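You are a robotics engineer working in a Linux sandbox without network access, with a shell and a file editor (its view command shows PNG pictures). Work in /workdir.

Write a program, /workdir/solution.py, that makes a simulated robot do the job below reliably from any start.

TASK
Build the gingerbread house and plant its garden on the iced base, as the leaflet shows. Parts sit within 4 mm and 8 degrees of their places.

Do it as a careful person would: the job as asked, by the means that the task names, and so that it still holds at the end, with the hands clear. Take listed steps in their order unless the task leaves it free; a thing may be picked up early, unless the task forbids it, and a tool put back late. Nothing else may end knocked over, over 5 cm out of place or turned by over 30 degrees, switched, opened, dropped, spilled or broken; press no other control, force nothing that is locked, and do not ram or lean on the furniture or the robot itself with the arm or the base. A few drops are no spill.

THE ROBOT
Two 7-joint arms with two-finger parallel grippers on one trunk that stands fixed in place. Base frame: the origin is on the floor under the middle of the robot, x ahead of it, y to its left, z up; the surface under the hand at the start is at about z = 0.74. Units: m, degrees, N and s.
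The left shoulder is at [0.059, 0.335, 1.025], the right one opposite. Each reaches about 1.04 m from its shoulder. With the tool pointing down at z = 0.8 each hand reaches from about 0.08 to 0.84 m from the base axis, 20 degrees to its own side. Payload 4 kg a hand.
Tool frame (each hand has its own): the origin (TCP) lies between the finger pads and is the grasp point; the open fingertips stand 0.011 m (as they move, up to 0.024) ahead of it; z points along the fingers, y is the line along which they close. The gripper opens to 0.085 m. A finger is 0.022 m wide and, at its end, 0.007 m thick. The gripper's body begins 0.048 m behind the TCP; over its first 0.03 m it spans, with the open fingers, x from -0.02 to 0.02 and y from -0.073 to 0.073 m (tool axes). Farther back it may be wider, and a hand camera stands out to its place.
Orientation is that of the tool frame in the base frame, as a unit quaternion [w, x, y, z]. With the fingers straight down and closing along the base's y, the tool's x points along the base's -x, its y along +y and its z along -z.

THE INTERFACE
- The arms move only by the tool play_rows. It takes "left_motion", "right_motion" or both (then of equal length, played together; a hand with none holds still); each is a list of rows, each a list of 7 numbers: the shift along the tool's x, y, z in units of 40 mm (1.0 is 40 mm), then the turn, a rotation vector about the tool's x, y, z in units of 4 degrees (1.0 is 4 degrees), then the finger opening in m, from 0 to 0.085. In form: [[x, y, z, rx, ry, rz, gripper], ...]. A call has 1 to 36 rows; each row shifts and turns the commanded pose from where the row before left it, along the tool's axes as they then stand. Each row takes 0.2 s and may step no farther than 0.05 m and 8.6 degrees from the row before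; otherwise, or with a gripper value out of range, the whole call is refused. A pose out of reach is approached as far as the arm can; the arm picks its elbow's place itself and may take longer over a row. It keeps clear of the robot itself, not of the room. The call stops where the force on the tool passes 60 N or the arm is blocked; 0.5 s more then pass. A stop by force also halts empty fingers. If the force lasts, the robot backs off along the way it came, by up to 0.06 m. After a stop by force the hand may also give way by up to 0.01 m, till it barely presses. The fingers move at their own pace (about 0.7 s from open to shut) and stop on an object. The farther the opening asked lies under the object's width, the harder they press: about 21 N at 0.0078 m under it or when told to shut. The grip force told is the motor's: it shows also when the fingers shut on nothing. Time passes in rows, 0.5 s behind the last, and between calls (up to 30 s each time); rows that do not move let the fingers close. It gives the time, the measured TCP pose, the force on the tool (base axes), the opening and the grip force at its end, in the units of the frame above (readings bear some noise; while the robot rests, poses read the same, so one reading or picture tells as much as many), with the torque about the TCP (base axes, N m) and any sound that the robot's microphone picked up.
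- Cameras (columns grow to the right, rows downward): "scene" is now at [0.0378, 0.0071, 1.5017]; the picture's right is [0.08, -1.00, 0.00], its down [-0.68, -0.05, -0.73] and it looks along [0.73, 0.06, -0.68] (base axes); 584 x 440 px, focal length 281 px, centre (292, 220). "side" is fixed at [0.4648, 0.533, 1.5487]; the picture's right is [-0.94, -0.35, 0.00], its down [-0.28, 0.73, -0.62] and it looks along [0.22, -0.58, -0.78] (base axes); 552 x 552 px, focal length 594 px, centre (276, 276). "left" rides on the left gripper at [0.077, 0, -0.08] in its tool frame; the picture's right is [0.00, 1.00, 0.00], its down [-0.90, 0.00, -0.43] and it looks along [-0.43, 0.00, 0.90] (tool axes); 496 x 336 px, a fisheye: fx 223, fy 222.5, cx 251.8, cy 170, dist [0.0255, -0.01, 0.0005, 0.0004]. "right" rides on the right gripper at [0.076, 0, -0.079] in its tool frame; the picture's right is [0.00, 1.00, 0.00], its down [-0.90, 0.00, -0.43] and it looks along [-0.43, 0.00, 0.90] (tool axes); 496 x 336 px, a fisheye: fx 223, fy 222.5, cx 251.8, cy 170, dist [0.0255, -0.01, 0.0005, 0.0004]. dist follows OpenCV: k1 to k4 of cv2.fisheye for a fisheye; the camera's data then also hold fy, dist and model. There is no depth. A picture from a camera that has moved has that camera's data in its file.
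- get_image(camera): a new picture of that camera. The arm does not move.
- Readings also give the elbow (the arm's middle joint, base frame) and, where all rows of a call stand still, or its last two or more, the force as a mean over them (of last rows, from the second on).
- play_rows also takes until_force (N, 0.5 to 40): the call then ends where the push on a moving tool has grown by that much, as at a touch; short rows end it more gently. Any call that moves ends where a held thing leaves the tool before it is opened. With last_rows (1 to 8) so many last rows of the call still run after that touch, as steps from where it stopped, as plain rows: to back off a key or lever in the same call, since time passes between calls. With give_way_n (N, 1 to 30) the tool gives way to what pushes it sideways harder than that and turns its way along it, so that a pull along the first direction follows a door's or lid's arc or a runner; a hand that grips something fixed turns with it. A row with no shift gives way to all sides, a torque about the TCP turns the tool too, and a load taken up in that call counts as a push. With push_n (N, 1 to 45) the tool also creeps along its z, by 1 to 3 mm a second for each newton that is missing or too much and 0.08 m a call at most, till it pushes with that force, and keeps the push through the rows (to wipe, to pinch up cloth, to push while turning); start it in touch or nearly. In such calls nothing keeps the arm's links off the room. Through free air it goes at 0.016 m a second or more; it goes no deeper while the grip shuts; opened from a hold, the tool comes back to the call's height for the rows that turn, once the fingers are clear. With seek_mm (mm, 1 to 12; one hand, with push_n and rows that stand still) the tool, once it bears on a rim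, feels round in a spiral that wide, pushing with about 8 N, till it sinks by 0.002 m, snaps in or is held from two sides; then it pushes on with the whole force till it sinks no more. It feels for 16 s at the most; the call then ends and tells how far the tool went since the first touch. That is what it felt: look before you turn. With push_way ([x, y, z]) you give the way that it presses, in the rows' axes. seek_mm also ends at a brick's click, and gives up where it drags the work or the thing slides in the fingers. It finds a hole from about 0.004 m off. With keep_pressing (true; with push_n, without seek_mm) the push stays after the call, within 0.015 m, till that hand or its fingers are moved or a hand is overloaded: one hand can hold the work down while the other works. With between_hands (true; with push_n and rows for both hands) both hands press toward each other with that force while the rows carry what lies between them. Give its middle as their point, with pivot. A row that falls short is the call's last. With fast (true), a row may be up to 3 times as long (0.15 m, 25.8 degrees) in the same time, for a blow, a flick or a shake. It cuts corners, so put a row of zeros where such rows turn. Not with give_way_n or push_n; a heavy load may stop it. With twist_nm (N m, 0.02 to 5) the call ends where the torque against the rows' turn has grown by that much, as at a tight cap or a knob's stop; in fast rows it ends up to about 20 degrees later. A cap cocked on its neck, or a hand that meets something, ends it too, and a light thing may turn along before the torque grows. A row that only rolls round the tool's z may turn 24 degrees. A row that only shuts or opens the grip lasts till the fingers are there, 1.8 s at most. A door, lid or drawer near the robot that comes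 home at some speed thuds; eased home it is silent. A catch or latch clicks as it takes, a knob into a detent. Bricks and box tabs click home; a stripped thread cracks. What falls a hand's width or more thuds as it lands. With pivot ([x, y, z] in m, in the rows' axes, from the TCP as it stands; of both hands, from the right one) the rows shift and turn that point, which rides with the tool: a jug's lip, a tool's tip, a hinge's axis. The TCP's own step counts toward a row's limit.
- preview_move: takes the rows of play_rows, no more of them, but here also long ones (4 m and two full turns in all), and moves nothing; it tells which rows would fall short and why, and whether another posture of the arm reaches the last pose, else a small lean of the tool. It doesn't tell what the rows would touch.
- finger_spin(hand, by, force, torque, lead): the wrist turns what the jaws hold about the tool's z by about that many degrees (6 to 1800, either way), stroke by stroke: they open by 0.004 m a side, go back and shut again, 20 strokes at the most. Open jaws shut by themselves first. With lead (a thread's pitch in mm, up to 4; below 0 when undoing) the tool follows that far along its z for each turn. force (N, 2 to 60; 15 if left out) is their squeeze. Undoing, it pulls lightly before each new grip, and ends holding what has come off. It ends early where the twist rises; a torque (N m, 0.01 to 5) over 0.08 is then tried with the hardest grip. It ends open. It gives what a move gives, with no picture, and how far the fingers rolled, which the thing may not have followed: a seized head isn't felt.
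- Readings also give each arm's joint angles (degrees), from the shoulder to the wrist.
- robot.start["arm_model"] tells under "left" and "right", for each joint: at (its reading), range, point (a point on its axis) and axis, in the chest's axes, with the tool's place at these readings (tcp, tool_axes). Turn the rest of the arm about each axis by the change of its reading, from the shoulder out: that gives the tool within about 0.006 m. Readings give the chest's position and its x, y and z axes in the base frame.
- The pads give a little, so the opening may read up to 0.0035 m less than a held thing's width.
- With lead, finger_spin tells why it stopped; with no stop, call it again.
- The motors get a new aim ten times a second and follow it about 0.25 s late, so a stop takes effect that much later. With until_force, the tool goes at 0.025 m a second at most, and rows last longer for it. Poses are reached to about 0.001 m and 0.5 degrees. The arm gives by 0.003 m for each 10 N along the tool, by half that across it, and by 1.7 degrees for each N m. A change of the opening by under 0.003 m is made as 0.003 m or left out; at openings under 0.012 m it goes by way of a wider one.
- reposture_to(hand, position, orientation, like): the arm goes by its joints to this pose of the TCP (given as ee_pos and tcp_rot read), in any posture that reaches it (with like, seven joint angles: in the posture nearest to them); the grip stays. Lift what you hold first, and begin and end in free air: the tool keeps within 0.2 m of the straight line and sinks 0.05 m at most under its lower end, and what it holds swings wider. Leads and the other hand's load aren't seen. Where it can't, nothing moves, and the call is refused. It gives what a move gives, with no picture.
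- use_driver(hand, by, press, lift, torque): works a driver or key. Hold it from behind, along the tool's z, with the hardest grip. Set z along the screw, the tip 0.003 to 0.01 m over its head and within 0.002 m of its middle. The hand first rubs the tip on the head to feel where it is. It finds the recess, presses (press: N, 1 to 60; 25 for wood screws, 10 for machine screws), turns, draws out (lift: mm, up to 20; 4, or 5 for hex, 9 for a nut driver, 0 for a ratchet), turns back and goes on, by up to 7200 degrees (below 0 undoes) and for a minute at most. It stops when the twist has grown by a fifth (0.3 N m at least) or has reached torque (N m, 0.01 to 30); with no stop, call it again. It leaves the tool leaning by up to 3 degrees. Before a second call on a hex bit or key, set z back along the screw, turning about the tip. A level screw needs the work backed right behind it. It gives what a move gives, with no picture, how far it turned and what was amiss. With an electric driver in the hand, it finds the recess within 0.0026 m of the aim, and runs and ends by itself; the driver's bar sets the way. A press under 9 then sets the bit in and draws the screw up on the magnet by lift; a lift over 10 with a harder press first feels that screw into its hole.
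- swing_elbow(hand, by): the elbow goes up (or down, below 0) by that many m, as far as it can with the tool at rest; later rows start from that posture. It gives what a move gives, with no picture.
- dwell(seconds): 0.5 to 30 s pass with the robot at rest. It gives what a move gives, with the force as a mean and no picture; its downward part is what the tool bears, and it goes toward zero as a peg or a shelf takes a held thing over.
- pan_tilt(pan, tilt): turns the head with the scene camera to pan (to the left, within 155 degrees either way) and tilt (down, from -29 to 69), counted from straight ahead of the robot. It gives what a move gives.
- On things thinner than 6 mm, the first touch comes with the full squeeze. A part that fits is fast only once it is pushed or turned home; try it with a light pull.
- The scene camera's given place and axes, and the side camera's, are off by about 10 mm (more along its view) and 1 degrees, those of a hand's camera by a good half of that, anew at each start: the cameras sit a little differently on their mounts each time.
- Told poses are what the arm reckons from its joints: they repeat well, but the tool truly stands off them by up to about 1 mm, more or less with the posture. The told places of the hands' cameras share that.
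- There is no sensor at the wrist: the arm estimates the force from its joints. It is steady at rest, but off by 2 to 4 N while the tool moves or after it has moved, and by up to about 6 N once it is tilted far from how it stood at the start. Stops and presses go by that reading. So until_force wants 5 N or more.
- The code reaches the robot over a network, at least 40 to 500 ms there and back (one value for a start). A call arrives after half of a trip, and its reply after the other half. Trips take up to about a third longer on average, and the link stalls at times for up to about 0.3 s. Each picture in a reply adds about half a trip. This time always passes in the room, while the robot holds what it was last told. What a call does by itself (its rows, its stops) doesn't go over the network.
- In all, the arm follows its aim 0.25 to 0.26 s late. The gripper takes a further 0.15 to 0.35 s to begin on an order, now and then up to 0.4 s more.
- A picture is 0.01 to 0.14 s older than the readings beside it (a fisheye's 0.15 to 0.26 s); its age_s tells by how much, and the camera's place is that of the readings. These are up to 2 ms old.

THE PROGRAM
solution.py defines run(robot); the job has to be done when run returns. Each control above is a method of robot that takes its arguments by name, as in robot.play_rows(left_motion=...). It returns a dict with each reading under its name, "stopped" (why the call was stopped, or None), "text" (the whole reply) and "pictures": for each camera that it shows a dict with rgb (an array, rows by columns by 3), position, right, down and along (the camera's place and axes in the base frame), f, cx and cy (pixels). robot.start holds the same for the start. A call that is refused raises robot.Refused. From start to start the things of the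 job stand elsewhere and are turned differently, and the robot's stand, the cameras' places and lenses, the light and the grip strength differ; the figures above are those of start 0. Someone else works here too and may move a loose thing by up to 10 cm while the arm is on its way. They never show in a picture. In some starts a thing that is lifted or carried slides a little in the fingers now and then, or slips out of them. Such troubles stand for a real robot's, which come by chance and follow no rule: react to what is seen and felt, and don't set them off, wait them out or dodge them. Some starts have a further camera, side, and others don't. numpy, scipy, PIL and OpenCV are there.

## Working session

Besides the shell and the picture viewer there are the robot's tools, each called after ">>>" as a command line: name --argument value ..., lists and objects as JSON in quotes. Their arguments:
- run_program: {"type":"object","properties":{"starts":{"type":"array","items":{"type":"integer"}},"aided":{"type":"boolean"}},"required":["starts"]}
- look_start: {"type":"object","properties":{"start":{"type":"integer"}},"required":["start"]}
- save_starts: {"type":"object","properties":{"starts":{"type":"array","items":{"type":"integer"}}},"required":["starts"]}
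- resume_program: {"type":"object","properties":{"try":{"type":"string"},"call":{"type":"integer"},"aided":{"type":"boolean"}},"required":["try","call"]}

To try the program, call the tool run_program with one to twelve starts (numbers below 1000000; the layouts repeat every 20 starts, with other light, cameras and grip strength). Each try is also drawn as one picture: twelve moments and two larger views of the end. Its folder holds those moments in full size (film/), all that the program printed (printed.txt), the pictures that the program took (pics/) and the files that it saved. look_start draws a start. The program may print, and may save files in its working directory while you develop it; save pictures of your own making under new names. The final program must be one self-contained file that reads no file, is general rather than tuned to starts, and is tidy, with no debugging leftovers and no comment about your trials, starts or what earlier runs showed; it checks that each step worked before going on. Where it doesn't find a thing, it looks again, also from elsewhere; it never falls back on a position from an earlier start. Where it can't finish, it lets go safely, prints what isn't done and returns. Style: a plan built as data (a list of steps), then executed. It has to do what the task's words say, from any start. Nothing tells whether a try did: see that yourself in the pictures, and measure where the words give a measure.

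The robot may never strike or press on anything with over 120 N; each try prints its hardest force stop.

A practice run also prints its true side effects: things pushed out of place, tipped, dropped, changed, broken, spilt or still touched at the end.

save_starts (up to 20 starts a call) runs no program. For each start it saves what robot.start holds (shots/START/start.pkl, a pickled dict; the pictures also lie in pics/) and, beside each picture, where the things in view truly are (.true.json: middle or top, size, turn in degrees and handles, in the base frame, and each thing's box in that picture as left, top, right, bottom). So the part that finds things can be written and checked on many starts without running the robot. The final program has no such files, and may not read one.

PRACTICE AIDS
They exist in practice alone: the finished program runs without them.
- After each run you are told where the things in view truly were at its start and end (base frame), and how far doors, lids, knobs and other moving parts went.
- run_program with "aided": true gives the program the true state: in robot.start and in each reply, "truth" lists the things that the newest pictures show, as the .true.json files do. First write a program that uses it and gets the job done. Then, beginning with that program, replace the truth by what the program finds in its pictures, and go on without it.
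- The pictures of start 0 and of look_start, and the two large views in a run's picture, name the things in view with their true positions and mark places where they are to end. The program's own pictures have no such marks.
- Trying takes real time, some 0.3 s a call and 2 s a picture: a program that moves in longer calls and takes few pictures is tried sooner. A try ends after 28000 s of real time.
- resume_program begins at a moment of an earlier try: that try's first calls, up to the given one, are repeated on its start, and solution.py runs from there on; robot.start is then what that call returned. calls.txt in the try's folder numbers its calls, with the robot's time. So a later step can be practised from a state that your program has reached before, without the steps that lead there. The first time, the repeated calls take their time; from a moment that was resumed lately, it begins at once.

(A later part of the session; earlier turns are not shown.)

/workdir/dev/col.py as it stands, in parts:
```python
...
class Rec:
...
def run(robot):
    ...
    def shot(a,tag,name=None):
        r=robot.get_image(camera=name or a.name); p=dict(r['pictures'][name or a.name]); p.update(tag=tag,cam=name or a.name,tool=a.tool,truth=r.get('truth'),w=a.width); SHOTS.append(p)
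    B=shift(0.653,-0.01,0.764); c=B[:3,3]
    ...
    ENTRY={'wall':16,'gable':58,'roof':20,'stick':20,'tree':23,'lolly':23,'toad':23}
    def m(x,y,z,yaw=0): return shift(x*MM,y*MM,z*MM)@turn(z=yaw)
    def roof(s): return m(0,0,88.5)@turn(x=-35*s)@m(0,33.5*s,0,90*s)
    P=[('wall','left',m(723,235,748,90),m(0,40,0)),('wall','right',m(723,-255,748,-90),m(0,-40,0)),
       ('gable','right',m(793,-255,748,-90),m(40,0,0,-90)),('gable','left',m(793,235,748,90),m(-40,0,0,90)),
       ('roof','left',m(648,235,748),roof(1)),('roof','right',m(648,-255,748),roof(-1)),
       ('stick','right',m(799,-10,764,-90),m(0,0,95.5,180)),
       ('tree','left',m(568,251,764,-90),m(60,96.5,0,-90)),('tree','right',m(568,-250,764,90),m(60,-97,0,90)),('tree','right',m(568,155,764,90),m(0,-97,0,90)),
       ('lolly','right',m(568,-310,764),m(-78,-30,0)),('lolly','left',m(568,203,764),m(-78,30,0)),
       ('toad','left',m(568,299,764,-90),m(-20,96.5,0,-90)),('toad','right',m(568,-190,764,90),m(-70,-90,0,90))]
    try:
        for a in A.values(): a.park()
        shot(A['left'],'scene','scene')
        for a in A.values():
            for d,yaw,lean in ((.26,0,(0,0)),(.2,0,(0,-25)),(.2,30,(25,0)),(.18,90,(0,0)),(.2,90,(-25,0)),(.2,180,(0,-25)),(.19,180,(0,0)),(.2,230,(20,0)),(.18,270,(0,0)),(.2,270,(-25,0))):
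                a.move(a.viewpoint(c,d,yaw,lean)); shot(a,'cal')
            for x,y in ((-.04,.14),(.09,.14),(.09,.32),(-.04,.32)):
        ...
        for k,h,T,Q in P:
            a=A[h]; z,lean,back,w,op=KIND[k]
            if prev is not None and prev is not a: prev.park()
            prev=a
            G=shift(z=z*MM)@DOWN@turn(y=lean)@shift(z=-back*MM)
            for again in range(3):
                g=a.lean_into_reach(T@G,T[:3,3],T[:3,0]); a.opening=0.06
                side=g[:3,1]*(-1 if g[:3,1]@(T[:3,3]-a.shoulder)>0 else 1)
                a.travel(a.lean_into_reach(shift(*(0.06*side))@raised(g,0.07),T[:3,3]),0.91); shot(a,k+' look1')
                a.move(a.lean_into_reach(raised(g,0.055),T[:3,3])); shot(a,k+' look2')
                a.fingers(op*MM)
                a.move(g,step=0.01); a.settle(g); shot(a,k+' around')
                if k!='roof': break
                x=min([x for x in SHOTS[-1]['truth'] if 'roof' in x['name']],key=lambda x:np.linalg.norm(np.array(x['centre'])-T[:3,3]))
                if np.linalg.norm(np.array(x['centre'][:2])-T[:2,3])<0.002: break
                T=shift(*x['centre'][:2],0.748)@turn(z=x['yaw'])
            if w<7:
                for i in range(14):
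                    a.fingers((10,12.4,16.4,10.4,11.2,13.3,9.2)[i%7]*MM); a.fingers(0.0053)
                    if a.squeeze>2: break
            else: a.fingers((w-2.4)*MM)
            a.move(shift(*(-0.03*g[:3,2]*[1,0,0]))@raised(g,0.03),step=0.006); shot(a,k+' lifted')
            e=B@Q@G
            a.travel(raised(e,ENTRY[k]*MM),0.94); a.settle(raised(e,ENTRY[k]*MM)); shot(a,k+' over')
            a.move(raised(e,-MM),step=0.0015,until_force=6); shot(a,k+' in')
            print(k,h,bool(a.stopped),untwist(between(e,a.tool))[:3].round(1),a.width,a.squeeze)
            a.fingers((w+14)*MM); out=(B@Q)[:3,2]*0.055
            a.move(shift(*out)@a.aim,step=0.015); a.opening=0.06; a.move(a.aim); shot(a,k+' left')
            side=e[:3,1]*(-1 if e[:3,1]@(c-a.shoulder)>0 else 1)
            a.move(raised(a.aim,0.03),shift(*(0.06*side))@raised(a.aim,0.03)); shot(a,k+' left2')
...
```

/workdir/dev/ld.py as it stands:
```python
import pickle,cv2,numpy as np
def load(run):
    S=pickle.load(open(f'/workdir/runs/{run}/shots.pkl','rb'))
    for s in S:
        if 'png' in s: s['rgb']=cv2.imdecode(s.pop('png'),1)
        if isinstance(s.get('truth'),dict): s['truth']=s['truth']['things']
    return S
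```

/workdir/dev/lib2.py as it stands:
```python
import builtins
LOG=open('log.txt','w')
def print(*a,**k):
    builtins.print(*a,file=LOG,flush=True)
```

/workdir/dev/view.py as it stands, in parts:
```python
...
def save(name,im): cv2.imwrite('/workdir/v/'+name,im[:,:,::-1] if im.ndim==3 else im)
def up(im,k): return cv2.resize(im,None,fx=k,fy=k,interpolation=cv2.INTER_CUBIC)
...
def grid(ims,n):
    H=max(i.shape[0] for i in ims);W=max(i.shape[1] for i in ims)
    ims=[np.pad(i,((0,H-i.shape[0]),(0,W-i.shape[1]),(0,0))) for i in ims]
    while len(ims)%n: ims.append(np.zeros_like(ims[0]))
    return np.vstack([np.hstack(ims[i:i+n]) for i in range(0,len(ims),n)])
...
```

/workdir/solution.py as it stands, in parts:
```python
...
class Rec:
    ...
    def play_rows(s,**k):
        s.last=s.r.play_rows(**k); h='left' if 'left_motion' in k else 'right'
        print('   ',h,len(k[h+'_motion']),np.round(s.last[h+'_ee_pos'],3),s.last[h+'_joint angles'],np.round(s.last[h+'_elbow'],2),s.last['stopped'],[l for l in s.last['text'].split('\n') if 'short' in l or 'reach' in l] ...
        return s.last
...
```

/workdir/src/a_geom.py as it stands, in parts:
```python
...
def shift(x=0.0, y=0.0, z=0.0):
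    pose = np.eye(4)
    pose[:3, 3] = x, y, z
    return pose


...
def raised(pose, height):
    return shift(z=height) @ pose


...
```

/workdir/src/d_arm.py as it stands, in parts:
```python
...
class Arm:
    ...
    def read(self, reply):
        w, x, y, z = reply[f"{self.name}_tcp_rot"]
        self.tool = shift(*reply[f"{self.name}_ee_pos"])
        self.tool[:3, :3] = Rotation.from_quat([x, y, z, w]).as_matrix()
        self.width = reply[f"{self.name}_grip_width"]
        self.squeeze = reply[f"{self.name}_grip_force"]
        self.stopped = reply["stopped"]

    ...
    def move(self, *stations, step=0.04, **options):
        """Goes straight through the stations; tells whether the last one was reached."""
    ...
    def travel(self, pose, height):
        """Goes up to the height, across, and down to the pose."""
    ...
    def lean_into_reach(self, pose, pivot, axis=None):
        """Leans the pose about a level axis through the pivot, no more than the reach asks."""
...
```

View /workdir/v/a.png

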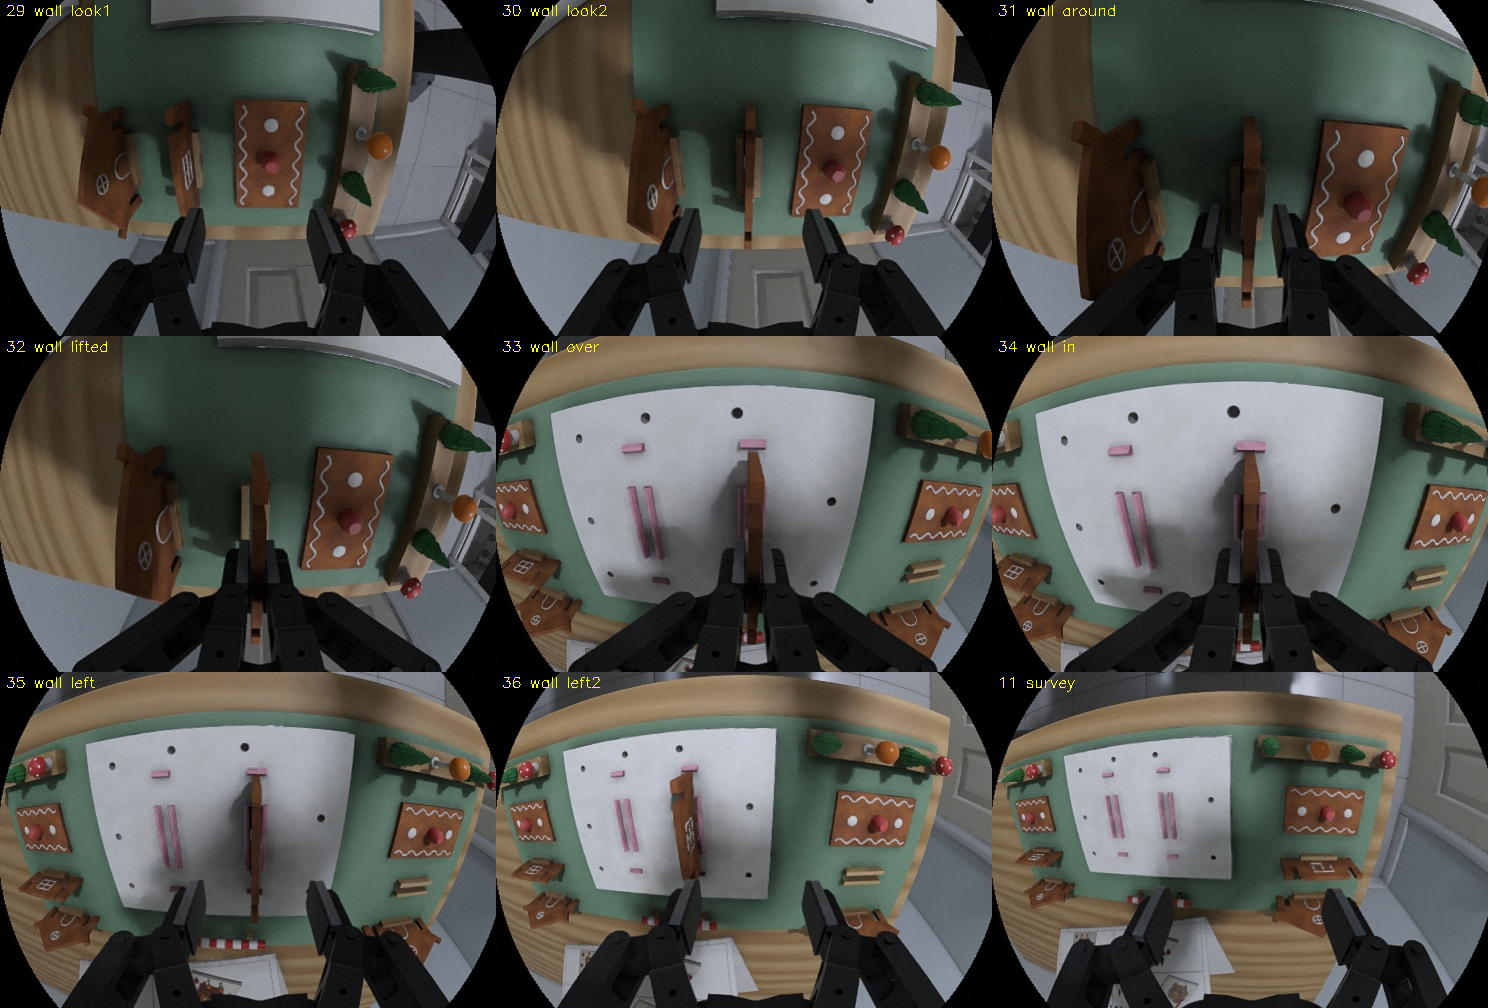

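View /workdir/v/b.png

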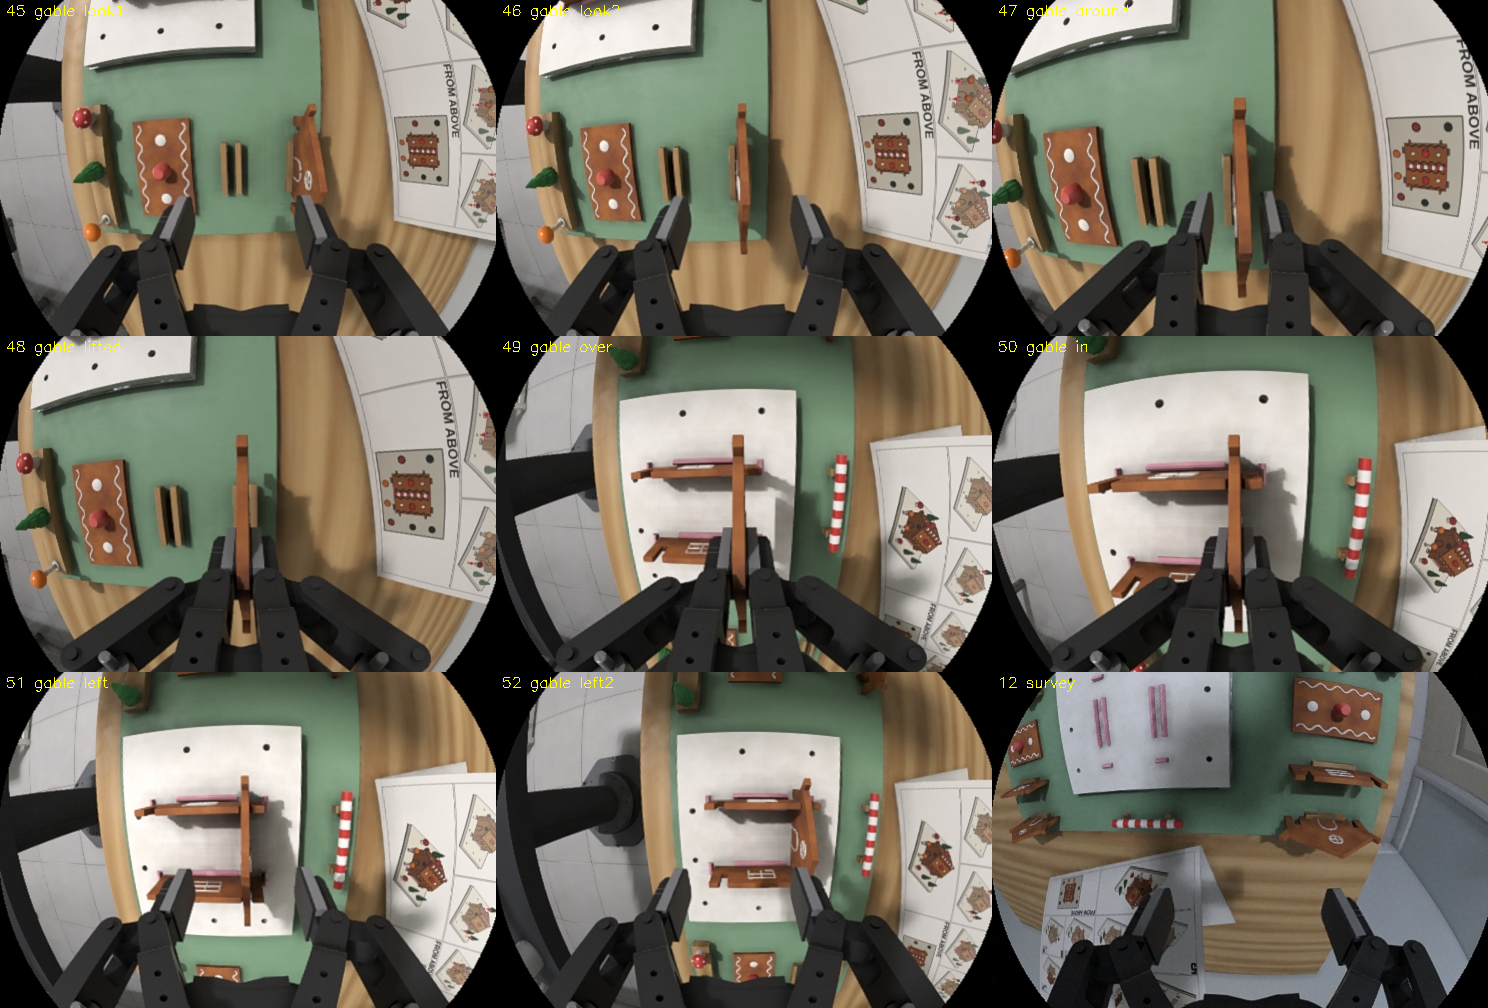

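```bash
cd /workdir; python3 - <<'E'
p='dev/col.py'
t=open(p).read()
t=t.replace("a.travel(a.lean_into_reach(shift(*(0.06*side))@raised(g,0.07),T[:3,3]),0.91)","l1=shift(*(0.06*side))@raised(g,0.07); l1[2,3]=max(l1[2,3],0.89*(k=='stick')); a.travel(a.lean_into_reach(l1,T[:3,3]),0.92)")
t=t.replace("a.move(a.lean_into_reach(raised(g,0.055),T[:3,3]))","a.travel(a.lean_into_reach(raised(g,0.055),T[:3,3]),0.89*(k=='stick'))")
t=t.replace("a.move(shift(*(-0.03*g[:3,2]*[1,0,0]))@raised(g,0.03),step=0.006)","a.move(shift(*(0.03*(g@np.linalg.inv(G))[:3,2]))@g,step=0.006)")
t=t.replace("('lolly','right',m(568,-310,764)","('lolly','right',m(568,-310,764,-90)").replace("('lolly','left',m(568,203,764)","('lolly','left',m(568,203,764,90)")
open(p,'w').write(t)
import pickle,numpy as np
for i in range(20):
    s=pickle.load(open(f'shots/{i}/start.pkl','rb'))
    print(i,*[(c,np.percentile(s['pictures'][c]['rgb'].reshape(-1,3),97,axis=0).astype(int).tolist()) for c in('left','right','scene')])
E
cat dev/lib2.py src/a_geom.py src/d_arm.py dev/col.py > solution.py
```

```text
0 ('left', [236, 223, 215]) ('right', [197, 186, 182]) ('scene', [223, 220, 220])
1 ('left', [217, 210, 212]) ('right', [214, 192, 181]) ('scene', [216, 214, 212])
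2 ('left', [222, 220, 207]) ('right', [221, 213, 206]) ('scene', [245, 237, 236])
3 ('left', [201, 195, 200]) ('right', [214, 209, 216]) ('scene', [242, 232, 233])
4 ('left', [238, 235, 234]) ('right', [229, 214, 206]) ('scene', [229, 233, 241])
5 ('left', [229, 219, 219]) ('right', [220, 233, 242]) ('scene', [236, 232, 245])
6 ('left', [209, 211, 214]) ('right', [195, 191, 189]) ('scene', [200, 209, 222])
7 ('left', [159, 161, 169]) ('right', [230, 216, 213]) ('scene', [240, 253, 255])
8 ('left', [237, 228, 211]) ('right', [231, 231, 222]) ('scene', [218, 210, 204])
9 ('left', [216, 201, 196]) ('right', [188, 172, 166]) ('scene', [208, 200, 198])
10 ('left', [227, 202, 191]) ('right', [234, 222, 215]) ('scene', [232, 226, 226])
11 ('left', [193, 182, 171]) ('right', [227, 205, 191]) ('scene', [244, 238, 231])
12 ('left', [187, 170, 156]) ('right', [227, 210, 192]) ('scene', [240, 233, 229])
13 ('left', [245, 232, 219]) ('right', [253, 240, 225]) ('scene', [229, 222, 224])
14 ('left', [254, 238, 217]) ('right', [253, 235, 216]) ('scene', [255, 233, 216])
15 ('left', [255, 255, 255]) ('right', [242, 236, 234]) ('scene', [248, 242, 244])
16 ('left', [239, 232, 223]) ('right', [214, 207, 201]) ('scene', [195, 196, 197])
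17 ('left', [235, 224, 219]) ('right', [221, 196, 183]) ('scene', [224, 214, 206])
18 ('left', [230, 219, 216]) ('right', [254, 243, 237]) ('scene', [224, 224, 229])
19 ('left', [211, 213, 212]) ('right', [254, 244, 239]) ('scene', [204, 202, 204])
```

>>> run_program --starts '[7,15,14,5,12,9]' --aided true

```text
start 7: the program ran to its end; ended at 637 s after 445 calls; force stops 0; side effects: none; picture: runs/018_start7/film.png
truly, at the start (base frame, m): gingerbread wall middle [0.723, 0.235, 0.773], turned -90.0 degrees; gingerbread gable middle [0.793, 0.235, 0.792], turned -90.0 degrees; gingerbread roof middle [0.648, 0.235, 0.759], turned 0.0 degrees; gingerbread wall middle [0.723, -0.255, 0.773], turned -90.0 degrees; gingerbread gable middle [0.793, -0.255, 0.792], turned -90.0 degrees; gingerbread roof middle [0.648, -0.255, 0.759], turned 0.0 degrees; peppermint stick middle [0.799, -0.01, 0.764], turned 0.0 degrees; sugar tree middle [0.568, 0.155, 0.78], turned -90.0 degrees; sugar tree middle [0.568, 0.251, 0.78], turned -90.0 degrees; sugar tree middle [0.568, -0.25, 0.78], turned -90.0 degrees; orange lollipop middle [0.568, 0.203, 0.78], turned -90.0 degrees; orange lollipop middle [0.568, -0.31, 0.78], turned -90.0 degrees; red toadstool middle [0.568, 0.299, 0.771], turned -90.0 degrees; red toadstool middle [0.568, -0.19, 0.771], turned -90.0 degrees; iced base middle [0.653, -0.01, 0.759], turned -90.0 degrees; green work board middle [0.683, -0.01, 0.752], turned -90.0 degrees
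truly, at the end (base frame, m): gingerbread wall middle [0.653, 0.03, 0.789], turned -180.0 degrees; gingerbread gable middle [0.612, -0.01, 0.808], turned -90.0 degrees; gingerbread roof middle [0.653, 0.025, 0.842], turned 90.0 degrees; gingerbread wall middle [0.653, -0.05, 0.789], turned 0.0 degrees; gingerbread gable middle [0.693, -0.01, 0.808], turned -90.0 degrees; gingerbread roof middle [0.653, -0.045, 0.842], turned -90.0 degrees; peppermint stick middle [0.653, -0.01, 0.859], turned -90.0 degrees; sugar tree middle [0.654, -0.107, 0.78], turned -90.0 degrees; sugar tree middle [0.713, 0.086, 0.78], turned -90.0 degrees; sugar tree middle [0.713, -0.107, 0.78], turned -90.0 degrees; orange lollipop middle [0.575, 0.019, 0.78], turned -180.0 degrees; orange lollipop middle [0.576, -0.04, 0.78], turned 0.0 degrees; red toadstool middle [0.633, 0.087, 0.771], turned -90.0 degrees; red toadstool middle [0.583, -0.1, 0.771], turned -90.0 degrees

start 15: the program ran to its end; ended at 633 s after 441 calls; force stops 0; side effects: house lollipop3 broken; picture: runs/018_start15/film.png
truly, at the start (base frame, m): gingerbread wall middle [0.723, 0.235, 0.773], turned -90.0 degrees; gingerbread gable middle [0.793, 0.235, 0.792], turned -90.0 degrees; gingerbread roof middle [0.648, 0.235, 0.759], turned 0.0 degrees; gingerbread wall middle [0.723, -0.255, 0.773], turned -90.0 degrees; gingerbread gable middle [0.793, -0.255, 0.792], turned -90.0 degrees; gingerbread roof middle [0.648, -0.255, 0.759], turned 0.0 degrees; peppermint stick middle [0.799, -0.01, 0.764], turned 0.0 degrees; sugar tree middle [0.568, 0.155, 0.78], turned -90.0 degrees; sugar tree middle [0.568, 0.251, 0.78], turned -90.0 degrees; sugar tree middle [0.568, -0.25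, 0.78], turned -90.0 degrees; orange lollipop middle [0.568, 0.203, 0.78], turned -90.0 degrees; orange lollipop middle [0.568, -0.31, 0.78], turned -90.0 degrees; red toadstool middle [0.568, 0.299, 0.771], turned -90.0 degrees; red toadstool middle [0.568, -0.19, 0.771], turned -90.0 degrees; iced base middle [0.653, -0.01, 0.759], turned -90.0 degrees; green work board middle [0.683, -0.01, 0.752], turned -90.0 degrees
truly, at the end (base frame, m): gingerbread wall middle [0.652, 0.03, 0.789], turned 180.0 degrees; gingerbread gable middle [0.612, -0.01, 0.808], turned -90.0 degrees; gingerbread roof middle [0.652, 0.025, 0.842], turned 90.0 degrees; gingerbread wall middle [0.653, -0.05, 0.789], turned 0.0 degrees; gingerbread gable middle [0.693, -0.011, 0.808], turned -90.0 degrees; gingerbread roof middle [0.654, -0.045, 0.842], turned -90.0 degrees; peppermint stick middle [0.654, -0.01, 0.859], turned -90.0 degrees; sugar tree middle [0.654, -0.108, 0.78], turned -90.0 degrees; sugar tree middle [0.713, 0.086, 0.78], turned -90.0 degrees; sugar tree middle [0.713, -0.107, 0.78], turned -90.0 degrees; orange lollipop middle [0.575, 0.019, 0.78], turned -180.0 degrees; orange lollipop middle [0.575, -0.04, 0.78], turned 7.0 degrees; red toadstool middle [0.633, 0.086, 0.771], turned -90.0 degrees; red toadstool middle [0.583, -0.1, 0.771], turned -90.0 degrees

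start 14: the program ran to its end; ended at 720 s after 455 calls; force stops 0; side effects: none; picture: runs/018_start14/film.png
truly, at the start (base frame, m): gingerbread wall middle [0.723, 0.235, 0.773], turned -90.0 degrees; gingerbread gable middle [0.793, 0.235, 0.792], turned -90.0 degrees; gingerbread roof middle [0.648, 0.235, 0.759], turned 0.0 degrees; gingerbread wall middle [0.723, -0.255, 0.773], turned -90.0 degrees; gingerbread gable middle [0.793, -0.255, 0.792], turned -90.0 degrees; gingerbread roof middle [0.648, -0.255, 0.759], turned 0.0 degrees; peppermint stick middle [0.799, -0.01, 0.764], turned 0.0 degrees; sugar tree middle [0.568, 0.155, 0.78], turned -90.0 degrees; sugar tree middle [0.568, 0.251, 0.78], turned -90.0 degrees; sugar tree middle [0.568, -0.25, 0.78], turned -90.0 degrees; orange lollipop middle [0.568, 0.203, 0.78], turned -90.0 degrees; orange lollipop middle [0.568, -0.31, 0.78], turned -90.0 degrees; red toadstool middle [0.568, 0.299, 0.771], turned -90.0 degrees; red toadstool middle [0.568, -0.19, 0.771], turned -90.0 degrees; iced base middle [0.653, -0.01, 0.759], turned -90.0 degrees; green work board middle [0.683, -0.01, 0.752], turned -90.0 degrees
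truly, at the end (base frame, m): gingerbread wall middle [0.653, 0.029, 0.789], turned -179.0 degrees; gingerbread gable middle [0.614, -0.012, 0.808], turned -90.0 degrees; gingerbread roof middle [0.653, 0.024, 0.842], turned 91.0 degrees; gingerbread wall middle [0.653, -0.051, 0.789], turned 1.0 degrees; gingerbread gable middle [0.693, -0.011, 0.808], turned -90.0 degrees; gingerbread roof middle [0.653, -0.046, 0.842], turned -89.0 degrees; peppermint stick middle [0.652, -0.011, 0.859], turned -89.0 degrees; sugar tree middle [0.652, -0.107, 0.78], turned -90.0 degrees; sugar tree middle [0.714, 0.086, 0.78], turned -90.0 degrees; sugar tree middle [0.713, -0.107, 0.78], turned -90.0 degrees; orange lollipop middle [0.575, 0.02, 0.78], turned 180.0 degrees; orange lollipop middle [0.575, -0.041, 0.78], turned 0.0 degrees; red toadstool middle [0.634, 0.086, 0.771], turned -90.0 degrees; red toadstool middle [0.582, -0.101, 0.771], turned -90.0 degrees

start 5: the program ran to its end; ended at 651 s after 446 calls; force stops 0; side effects: none; picture: runs/018_start5/film.png
truly, at the start (base frame, m): gingerbread wall middle [0.723, 0.235, 0.773], turned -90.0 degrees; gingerbread gable middle [0.793, 0.235, 0.792], turned -90.0 degrees; gingerbread roof middle [0.648, 0.235, 0.759], turned 0.0 degrees; gingerbread wall middle [0.723, -0.255, 0.773], turned -90.0 degrees; gingerbread gable middle [0.793, -0.255, 0.792], turned -90.0 degrees; gingerbread roof middle [0.648, -0.255, 0.759], turned 0.0 degrees; peppermint stick middle [0.799, -0.01, 0.764], turned 0.0 degrees; sugar tree middle [0.568, 0.155, 0.78], turned -90.0 degrees; sugar tree middle [0.568, 0.251, 0.78], turned -90.0 degrees; sugar tree middle [0.568, -0.25, 0.78], turned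 -90.0 degrees; orange lollipop middle [0.568, 0.203, 0.78], turned -90.0 degrees; orange lollipop middle [0.568, -0.31, 0.78], turned -90.0 degrees; red toadstool middle [0.568, 0.299, 0.771], turned -90.0 degrees; red toadstool middle [0.568, -0.19, 0.771], turned -90.0 degrees; iced base middle [0.653, -0.01, 0.759], turned -90.0 degrees; green work board middle [0.683, -0.01, 0.752], turned -90.0 degrees
truly, at the end (base frame, m): gingerbread wall middle [0.654, 0.029, 0.789], turned 180.0 degrees; gingerbread gable middle [0.614, -0.011, 0.808], turned -90.0 degrees; gingerbread roof middle [0.653, 0.024, 0.842], turned 90.0 degrees; gingerbread wall middle [0.654, -0.05, 0.789], turned 0.0 degrees; gingerbread gable middle [0.694, -0.011, 0.808], turned -90.0 degrees; gingerbread roof middle [0.654, -0.046, 0.842], turned -90.0 degrees; peppermint stick middle [0.799, -0.011, 0.764], turned 0.0 degrees; sugar tree middle [0.653, -0.107, 0.78], turned -98.0 degrees; sugar tree middle [0.713, 0.086, 0.78], turned -90.0 degrees; sugar tree middle [0.713, -0.108, 0.78], turned -90.0 degrees; orange lollipop middle [0.576, 0.019, 0.78], turned 180.0 degrees; orange lollipop middle [0.575, -0.04, 0.78], turned 0.0 degrees; red toadstool middle [0.634, 0.086, 0.771], turned -90.0 degrees; red toadstool middle [0.583, -0.1, 0.771], turned -90.0 degrees

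start 12: the program ran to its end; ended at 641 s after 449 calls; force stops 0; side effects: none; picture: runs/018_start12/film.png
truly, at the start (base frame, m): gingerbread wall middle [0.723, 0.235, 0.773], turned -90.0 degrees; gingerbread gable middle [0.793, 0.235, 0.792], turned -90.0 degrees; gingerbread roof middle [0.648, 0.235, 0.759], turned 0.0 degrees; gingerbread wall middle [0.723, -0.255, 0.773], turned -90.0 degrees; gingerbread gable middle [0.793, -0.255, 0.792], turned -90.0 degrees; gingerbread roof middle [0.648, -0.255, 0.759], turned 0.0 degrees; peppermint stick middle [0.799, -0.01, 0.764], turned 0.0 degrees; sugar tree middle [0.568, 0.155, 0.78], turned -90.0 degrees; sugar tree middle [0.568, 0.251, 0.78], turned -90.0 degrees; sugar tree middle [0.568, -0.25, 0.78], turned -90.0 degrees; orange lollipop middle [0.568, 0.203, 0.78], turned -90.0 degrees; orange lollipop middle [0.568, -0.31, 0.78], turned -90.0 degrees; red toadstool middle [0.568, 0.299, 0.771], turned -90.0 degrees; red toadstool middle [0.568, -0.19, 0.771], turned -90.0 degrees; iced base middle [0.653, -0.01, 0.759], turned -90.0 degrees; green work board middle [0.683, -0.01, 0.752], turned -90.0 degrees
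truly, at the end (base frame, m): gingerbread wall middle [0.654, 0.03, 0.789], turned -180.0 degrees; gingerbread gable middle [0.614, -0.01, 0.808], turned -90.0 degrees; gingerbread roof middle [0.653, 0.025, 0.842], turned 90.0 degrees; gingerbread wall middle [0.654, -0.05, 0.789], turned 0.0 degrees; gingerbread gable middle [0.694, -0.01, 0.808], turned -90.0 degrees; gingerbread roof middle [0.654, -0.045, 0.842], turned -90.0 degrees; peppermint stick middle [0.653, -0.01, 0.858], turned -90.0 degrees; sugar tree middle [0.653, -0.107, 0.78], turned -90.0 degrees; sugar tree middle [0.714, 0.086, 0.78], turned -90.0 degrees; sugar tree middle [0.714, -0.107, 0.78], turned -90.0 degrees; orange lollipop middle [0.575, 0.02, 0.78], turned -180.0 degrees; orange lollipop middle [0.575, -0.04, 0.78], turned 0.0 degrees; red toadstool middle [0.633, 0.087, 0.771], turned -90.0 degrees; red toadstool middle [0.583, -0.1, 0.771], turned -90.0 degrees

start 9: the program ran to its end; ended at 659 s after 444 calls; force stops 0; side effects: none; picture: runs/018_start9/film.png
truly, at the start (base frame, m): gingerbread wall middle [0.723, 0.235, 0.773], turned -90.0 degrees; gingerbread gable middle [0.793, 0.235, 0.792], turned -90.0 degrees; gingerbread roof middle [0.648, 0.235, 0.759], turned 0.0 degrees; gingerbread wall middle [0.723, -0.255, 0.773], turned -90.0 degrees; gingerbread gable middle [0.793, -0.255, 0.792], turned -90.0 degrees; gingerbread roof middle [0.648, -0.255, 0.759], turned 0.0 degrees; peppermint stick middle [0.799, -0.01, 0.764], turned 0.0 degrees; sugar tree middle [0.568, 0.155, 0.78], turned -90.0 degrees; sugar tree middle [0.568, 0.251, 0.78], turned -90.0 degrees; sugar tree middle [0.568, -0.25, 0.78], turned -90.0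 degrees; orange lollipop middle [0.568, 0.203, 0.78], turned -90.0 degrees; orange lollipop middle [0.568, -0.31, 0.78], turned -90.0 degrees; red toadstool middle [0.568, 0.299, 0.771], turned -90.0 degrees; red toadstool middle [0.568, -0.19, 0.771], turned -90.0 degrees; iced base middle [0.653, -0.01, 0.759], turned -90.0 degrees; green work board middle [0.683, -0.01, 0.752], turned -90.0 degrees
truly, at the end (base frame, m): gingerbread wall middle [0.653, 0.029, 0.789], turned 180.0 degrees; gingerbread gable middle [0.613, -0.01, 0.808], turned -90.0 degrees; gingerbread roof middle [0.652, 0.024, 0.842], turned 90.0 degrees; gingerbread wall middle [0.653, -0.05, 0.789], turned 0.0 degrees; gingerbread gable middle [0.694, -0.011, 0.808], turned -90.0 degrees; gingerbread roof middle [0.653, -0.045, 0.842], turned -90.0 degrees; peppermint stick middle [0.799, -0.01, 0.764], turned 0.0 degrees; sugar tree middle [0.653, -0.107, 0.78], turned -90.0 degrees; sugar tree middle [0.713, 0.086, 0.78], turned -90.0 degrees; sugar tree middle [0.713, -0.108, 0.78], turned -90.0 degrees; orange lollipop middle [0.574, 0.019, 0.78], turned -180.0 degrees; orange lollipop middle [0.575, -0.041, 0.78], turned 0.0 degrees; red toadstool middle [0.632, 0.086, 0.771], turned -90.0 degrees; red toadstool middle [0.583, -0.101, 0.771], turned -90.0 degrees
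```

```bash
cd /workdir; for s in 15 5 9 14; do echo == $s; grep -v '^    ' runs/018_start$s/log.txt | awk '{print $1,$2,$3,$(NF-1),$NF}' | tr '\n' ';'; echo; done; cd dev; python3 - <<'E'
from ld import *
for run,k,nm in(('018_start15','lolly','lolli'),('018_start5','stick','stick'),('018_start9','stick','stick')):
  S=load(run)
  for i,s in enumerate(S):
    if s['tag'].startswith(k) and 'look' not in s['tag']:
        print(run,i,s['tag'],s['cam'],s['tool'][:3,3].round(4),s['w'],[(x['centre'],x['yaw'],x['tilt']) for x in s['truth'] if nm in x['name']])
E
```

```text
== 15
wall left False 0.0059 4.9;wall right True 0.0059 5.5;gable right False 0.0059 5.7;gable left False 0.0059 6.1;roof left False 0.0175 8.3;roof right False 0.0175 7.1;stick right False 0.0119 8.1;tree left False 0.022 11.2;tree right True 0.022 8.0;tree right False 0.022 8.2;lolly right True 0.0192 6.9;lolly left False 0.0171 0.1;toad left False 0.0206 10.3;toad right False 0.0206 8.8;
== 5
wall left True 0.006 4.4;wall right False 0.006 5.0;gable right False 0.006 5.1;gable left False 0.006 5.4;roof left False 0.0175 7.2;roof right False 0.0175 6.5;stick right False 0.01 0.0;tree left False 0.022 9.5;tree right False 0.022 9.8;tree right False 0.0216 9.3;lolly right True 0.0196 5.9;lolly left False 0.0196 5.7;toad left False 0.0208 7.4;toad right False 0.0208 7.2;
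== 9
wall left False 0.0059 3.1;wall right False 0.0059 2.5;gable right False 0.0059 3.2;gable left False 0.0059 2.7;roof left False 0.0176 4.6;roof right False 0.0176 4.5;stick right False 0.0092 0.3;tree left False 0.022 5.6;tree right False 0.022 3.6;tree right False 0.022 4.0;lolly right False 0.0196 3.1;lolly left False 0.0196 3.1;toad left False 0.0209 5.7;toad right False 0.0209 6.0;
== 14
wall left False 0.006 4.9;wall right False 0.006 5.3;gable right False 0.006 5.5;gable left False 0.006 5.8;roof left False 0.0175 6.6;roof right False 0.0175 7.1;stick right False 0.012 14.1;tree left False 0.022 9.4;tree right False 0.022 9.6;tree right False 0.022 9.4;lolly right False 0.0196 5.7;lolly left False 0.0196 6.1;toad left False 0.0208 9.9;toad right False 0.0208 10.2;
018_start15 111 lolly around right [ 0.568  -0.3068  0.8119] 0.036 [([0.568, 0.203, 0.78], -90.0, 0), ([0.568, -0.31, 0.78], -90.0, 0)]
018_start15 112 lolly lifted right [ 0.5686 -0.3063  0.842 ] 0.0196 [([0.568, 0.203, 0.78], -90.0, 0), ([0.569, -0.31, 0.81], -90.0, 0)]
018_start15 113 lolly over right [ 0.5721 -0.0394  0.8352] 0.0192 [([0.568, 0.203, 0.78], -90.0, 0), ([0.576, -0.039, 0.804], 7.0, 1)]
018_start15 114 lolly in right [ 0.5717 -0.0396  0.8117] 0.0192 [([0.568, 0.203, 0.78], -90.0, 0), ([0.575, -0.039, 0.781], 7.0, 0)]
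018_start15 115 lolly left right [ 0.5712 -0.0399  0.8669] 0.0595 [([0.568, 0.203, 0.78], -90.0, 0), ([0.575, -0.04, 0.78], 7.0, 0)]
018_start15 116 lolly left2 right [ 0.5708 -0.0995  0.8967] 0.0595 [([0.568, 0.203, 0.78], -90.0, 0), ([0.575, -0.04, 0.78], 7.0, 0)]
018_start15 119 lolly around left [0.5681 0.2004 0.8116] 0.036 [([0.568, 0.203, 0.78], -90.0, 0), ([0.575, -0.04, 0.78], 7.0, 0)]
018_start15 120 lolly lifted left [0.5682 0.2    0.8154] 0.0171 [([0.567, 0.203, 0.78], -90.0, 0), ([0.575, -0.04, 0.78], 7.0, 0)]
018_start15 121 lolly over left [0.5721 0.0198 0.8345] 0.0175 [([0.574, 0.019, 0.798], -179.0, 1), ([0.575, -0.04, 0.78], 7.0, 0)]
018_start15 122 lolly in left [0.5717 0.0198 0.8101] 0.0171 [([0.574, 0.019, 0.781], -180.0, 1), ([0.575, -0.04, 0.78], 7.0, 0)]
018_start15 123 lolly left left [0.572  0.0195 0.865 ] 0.0605 [([0.575, 0.019, 0.78], -180.0, 0), ([0.575, -0.04, 0.78], 7.0, 0)]
018_start15 124 lolly left2 left [0.5712 0.08   0.8955] 0.0605 [([0.575, 0.019, 0.78], -180.0, 0), ([0.575, -0.04, 0.78], 7.0, 0)]
018_start5 79 stick around right [ 0.7957 -0.0194  0.7846] 0.026 [([0.799, -0.01, 0.764], 0.0, 9)]
018_start5 80 stick lifted right [ 0.7912 -0.0192  0.8142] 0.01 [([0.799, -0.011, 0.764], 0.0, 81)]
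018_start5 81 stick over right [ 0.6431 -0.0099  0.9011] 0.01 [([0.799, -0.011, 0.764], 0.0, 81)]
018_start5 82 stick in right [ 0.6439 -0.0095  0.8818] 0.01 [([0.799, -0.011, 0.764], 0.0, 81)]
018_start5 83 stick left right [ 0.6433 -0.0101  0.935 ] 0.0601 [([0.799, -0.011, 0.764], 0.0, 81)]
018_start5 84 stick left2 right [ 0.6435 -0.0704  0.965 ] 0.0601 [([0.799, -0.011, 0.764], 0.0, 81)]
018_start9 79 stick around right [ 0.7958 -0.0201  0.7856] 0.0259 [([0.799, -0.01, 0.764], 0.0, 9)]
018_start9 80 stick lifted right [ 0.7905 -0.02    0.8139] 0.0088 [([0.799, -0.01, 0.764], 0.0, 45)]
018_start9 81 stick over right [ 0.6428 -0.0097  0.9   ] 0.0088 [([0.799, -0.01, 0.764], 0.0, 45)]
018_start9 82 stick in right [ 0.6437 -0.0094  0.8817] 0.0092 [([0.799, -0.01, 0.764], 0.0, 45)]
018_start9 83 stick left right [ 0.643  -0.0105  0.9344] 0.0599 [([0.799, -0.01, 0.764], 0.0, 45)]
018_start9 84 stick left2 right [ 0.6428 -0.0699  0.9647] 0.0599 [([0.799, -0.01, 0.764], 0.0, 45)]
```

```bash
cd /workdir; for s in 5 9 7; do echo == $s; grep -B9 '^stick' runs/018_start$s/log.txt | sed 's/\[[-0-9., ]*,[-0-9., ]*\]//' | cut -c1-200; done; echo; grep -B8 '^lolly left' runs/018_start15/log.txt | sed 's/\[[-0-9., ]*,[-0-9., ]*\]//'| cut -c1-300;  cd dev; python3 - <<'E'
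from ld import *
from view import grid,save,up
ims=[]
for run,idx in(('018_start9',(78,79,80)),('018_start7',(78,79,80)),('018_start15',(119,120,121))):
  S=load(run)
  for i in idx:
    im=up(S[i]['rgb'][90:290,130:380],2); cv2.putText(im,f"{run} {i} {S[i]['tag']}",(5,15),0,0.5,(255,255,0),1); ims.append(im)
save('a.png',grid(ims,3))
E
```

```text
== 5
    right 1 [ 0.796 -0.021  0.841]  [ 0.46 -0.26  1.15] None []
    right 6 [ 0.796 -0.02   0.787]  [ 0.46 -0.26  1.13] None []
    right 1 [ 0.796 -0.021  0.785]  [ 0.46 -0.26  1.13] None []
    right 1 [ 0.796 -0.021  0.785]  [ 0.46 -0.26  1.13] None []
    right 1 [ 0.796 -0.019  0.785]  [ 0.46 -0.26  1.13] None []
    right 1 [ 0.796 -0.02   0.785]  [ 0.46 -0.26  1.13] None []
    right 6 [ 0.791 -0.019  0.814]  [ 0.46 -0.26  1.15] stopped in row 6 (right hand): the held thing left the tool; the commanded pose is now the measured one []
    right 18 [ 0.643 -0.01   0.901]  [ 0.26 -0.13  1.33] None []
    right 15 [ 0.644 -0.01   0.882]  [ 0.27 -0.12  1.32] None []
stick right False [ 1.2 -0.5 -0.6] 0.01 0.0
== 9
    right 6 [ 0.796 -0.02   0.786]  [ 0.46 -0.26  1.12] None []
    right 1 [ 0.796 -0.02   0.786]  [ 0.46 -0.26  1.12] None []
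    right 1 [ 0.796 -0.019  0.785]  [ 0.46 -0.26  1.12] None []
    right 6 [ 0.79  -0.02   0.814]  [ 0.46 -0.26  1.14] stopped in row 6 (right hand): the held thing left the tool; the commanded pose is now the measured one []
    right 18 [ 0.643 -0.01   0.901]  [ 0.27 -0.13  1.33] None []
    right 1 [ 0.643 -0.01   0.901]  [ 0.27 -0.13  1.33] None []
    right 1 [ 0.644 -0.011  0.901]  [ 0.27 -0.13  1.33] None []
    right 1 [ 0.643 -0.01   0.9  ]  [ 0.27 -0.13  1.33] None []
    right 15 [ 0.644 -0.009  0.882]  [ 0.27 -0.13  1.33] None []
stick right False [ 1.  -0.6 -0.6] 0.0092 0.3
== 7
    right 1 [ 0.795 -0.02   0.84 ]  [ 0.46 -0.27  1.14] None []
    right 6 [ 0.795 -0.02   0.785]  [ 0.46 -0.27  1.12] None []
    right 1 [ 0.796 -0.02   0.786]  [ 0.47 -0.27  1.12] None []
    right 6 [ 0.791 -0.02   0.816]  [ 0.46 -0.27  1.14] None []
    right 18 [ 0.642 -0.011  0.901]  [ 0.27 -0.14  1.34] None []
    right 1 [ 0.643 -0.01   0.901]  [ 0.27 -0.14  1.34] None []
    right 1 [ 0.643 -0.01   0.901]  [ 0.27 -0.14  1.34] None []
    right 1 [ 0.644 -0.011  0.901]  [ 0.27 -0.14  1.34] None []
    right 15 [ 0.644 -0.01   0.881]  [ 0.28 -0.14  1.33] None []
stick right False [ 0.6 -0.1  0.3] 0.012 5.4

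    left 6 [0.568 0.201 0.811]  [0.36 0.26 1.31] None []
    left 1 [0.567 0.2   0.812]  [0.36 0.26 1.31] None []
    left 1 [0.569 0.199 0.812]  [0.36 0.25 1.31] None []
    left 1 [0.568 0.2   0.812]  [0.36 0.26 1.31] None []
    left 1 [0.568 0.2   0.812]  [0.36 0.26 1.31] None []
    left 6 [0.568 0.2   0.815]  [0.36 0.26 1.31] stopped in row 1 (left hand): the held thing left the tool; the commanded pose is now the measured one []
    left 20 [0.572 0.02  0.834]  [0.36 0.24 1.31] None []
    left 17 [0.572 0.02  0.81 ]  [0.37 0.24 1.3 ] None []
lolly left False [ 0.6 -0.2  1.4] 0.0171 0.1
```

View /workdir/v/a.png

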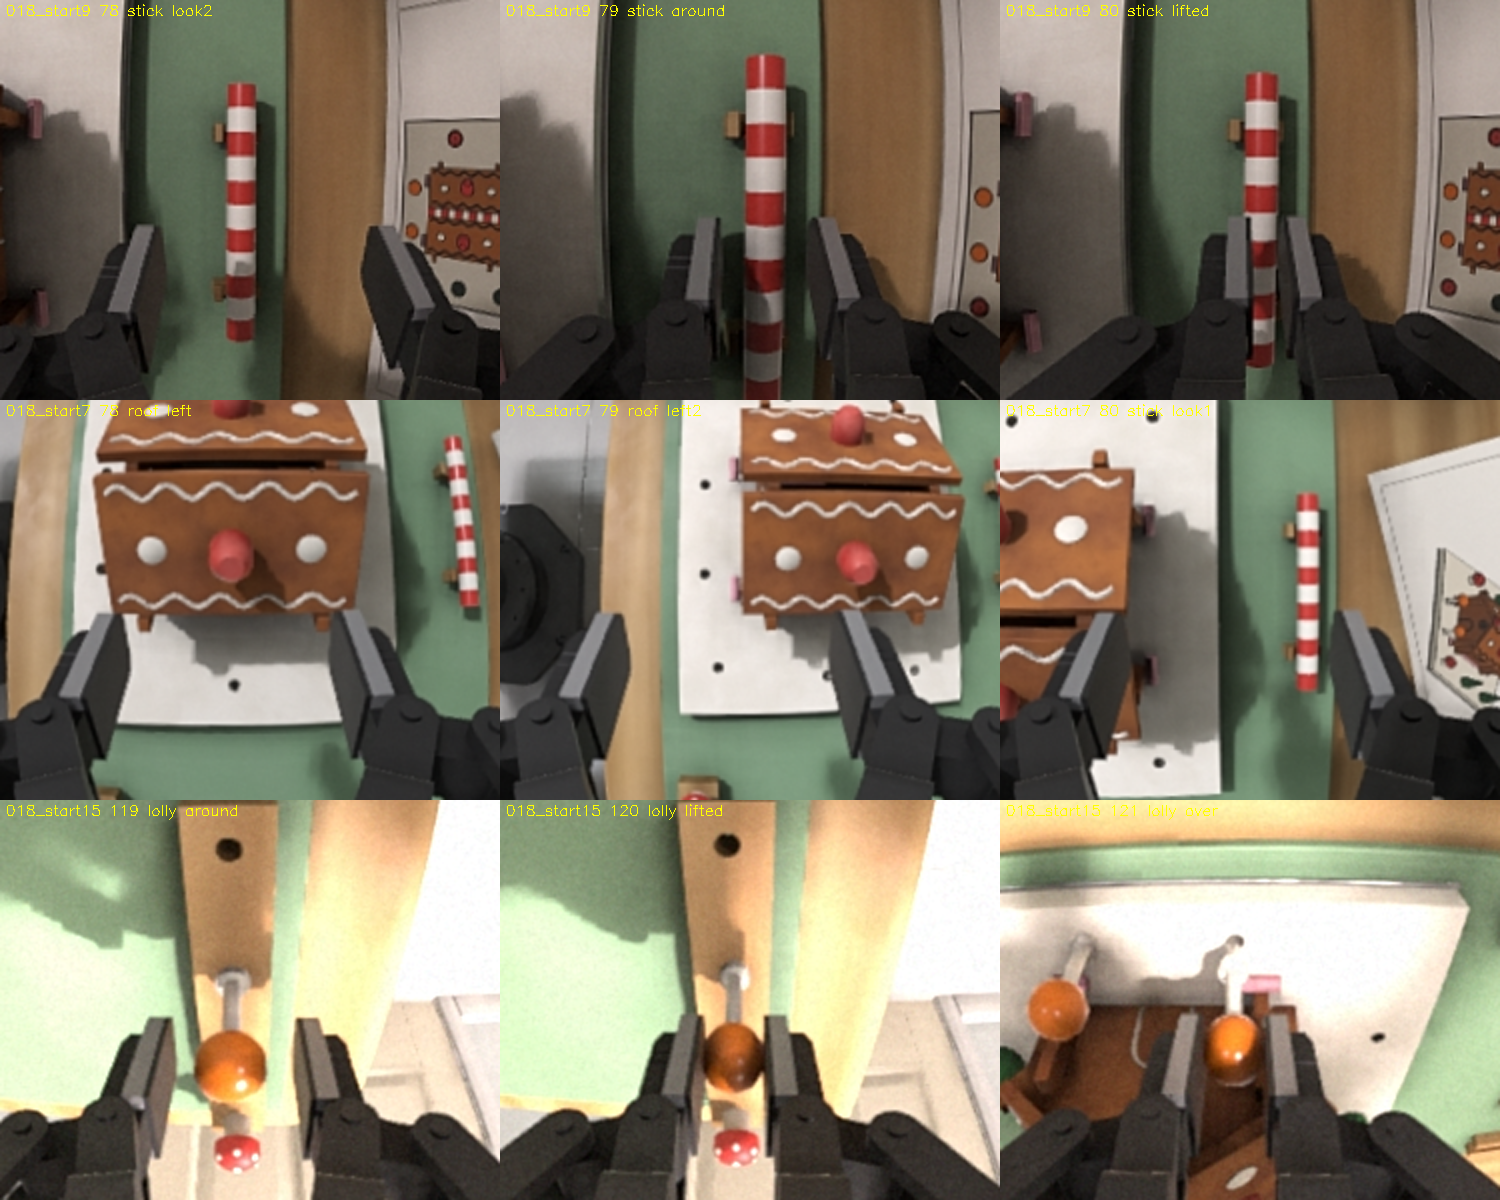

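```bash
cd /workdir; python3 - <<'E'
import re
for run,key in(('018_start15','lolly left'),('018_start9','stick'),('018_start5','stick')):
    L=open(f'runs/{run}/log.txt').read().split('\n'); C=open(f'runs/{run}/calls.txt').read().split('\n')
    plays=[c for c in C if 'play_rows' in c]; n=0
    for l in L:
        if l.startswith('    '):
            if 'held thing' in l: print(run,[p for p in plays[n-3:n+1]])
            n+=1
E
cat > dev/r1.py <<'E'
def run(robot):
    a=Arm(robot,'left'); a.opening=0.036
    print(a.tool[:3,3],a.width,a.squeeze)
    r=robot.play_rows(left_motion=[[0,0,0,0,0,0,0.0176]]); print(r['text'])
    for i in range(3):
        r=robot.play_rows(left_motion=[[0,0,0,0,0,0,0.0176]]); print(r['left_grip_width'],r['left_grip_force'],r['stopped'])
    r=robot.play_rows(left_motion=[[0,0,-0.1,0,0,0,0.0176]]); print(r['text'])
E
cat dev/lib2.py src/a_geom.py src/d_arm.py dev/r1.py > solution.py
```

```text
018_start15 ['353 478.3 s play_rows', '354 479.1 s play_rows', '356 481.5 s play_rows', '357 482.1 s play_rows']
018_start9 ['236 323.1 s play_rows', '237 323.9 s play_rows', '239 325.6 s play_rows', '240 327.3 s play_rows']
018_start5 ['232 311.9 s play_rows', '233 312.7 s play_rows', '235 314.3 s play_rows', '236 316.2 s play_rows']
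```

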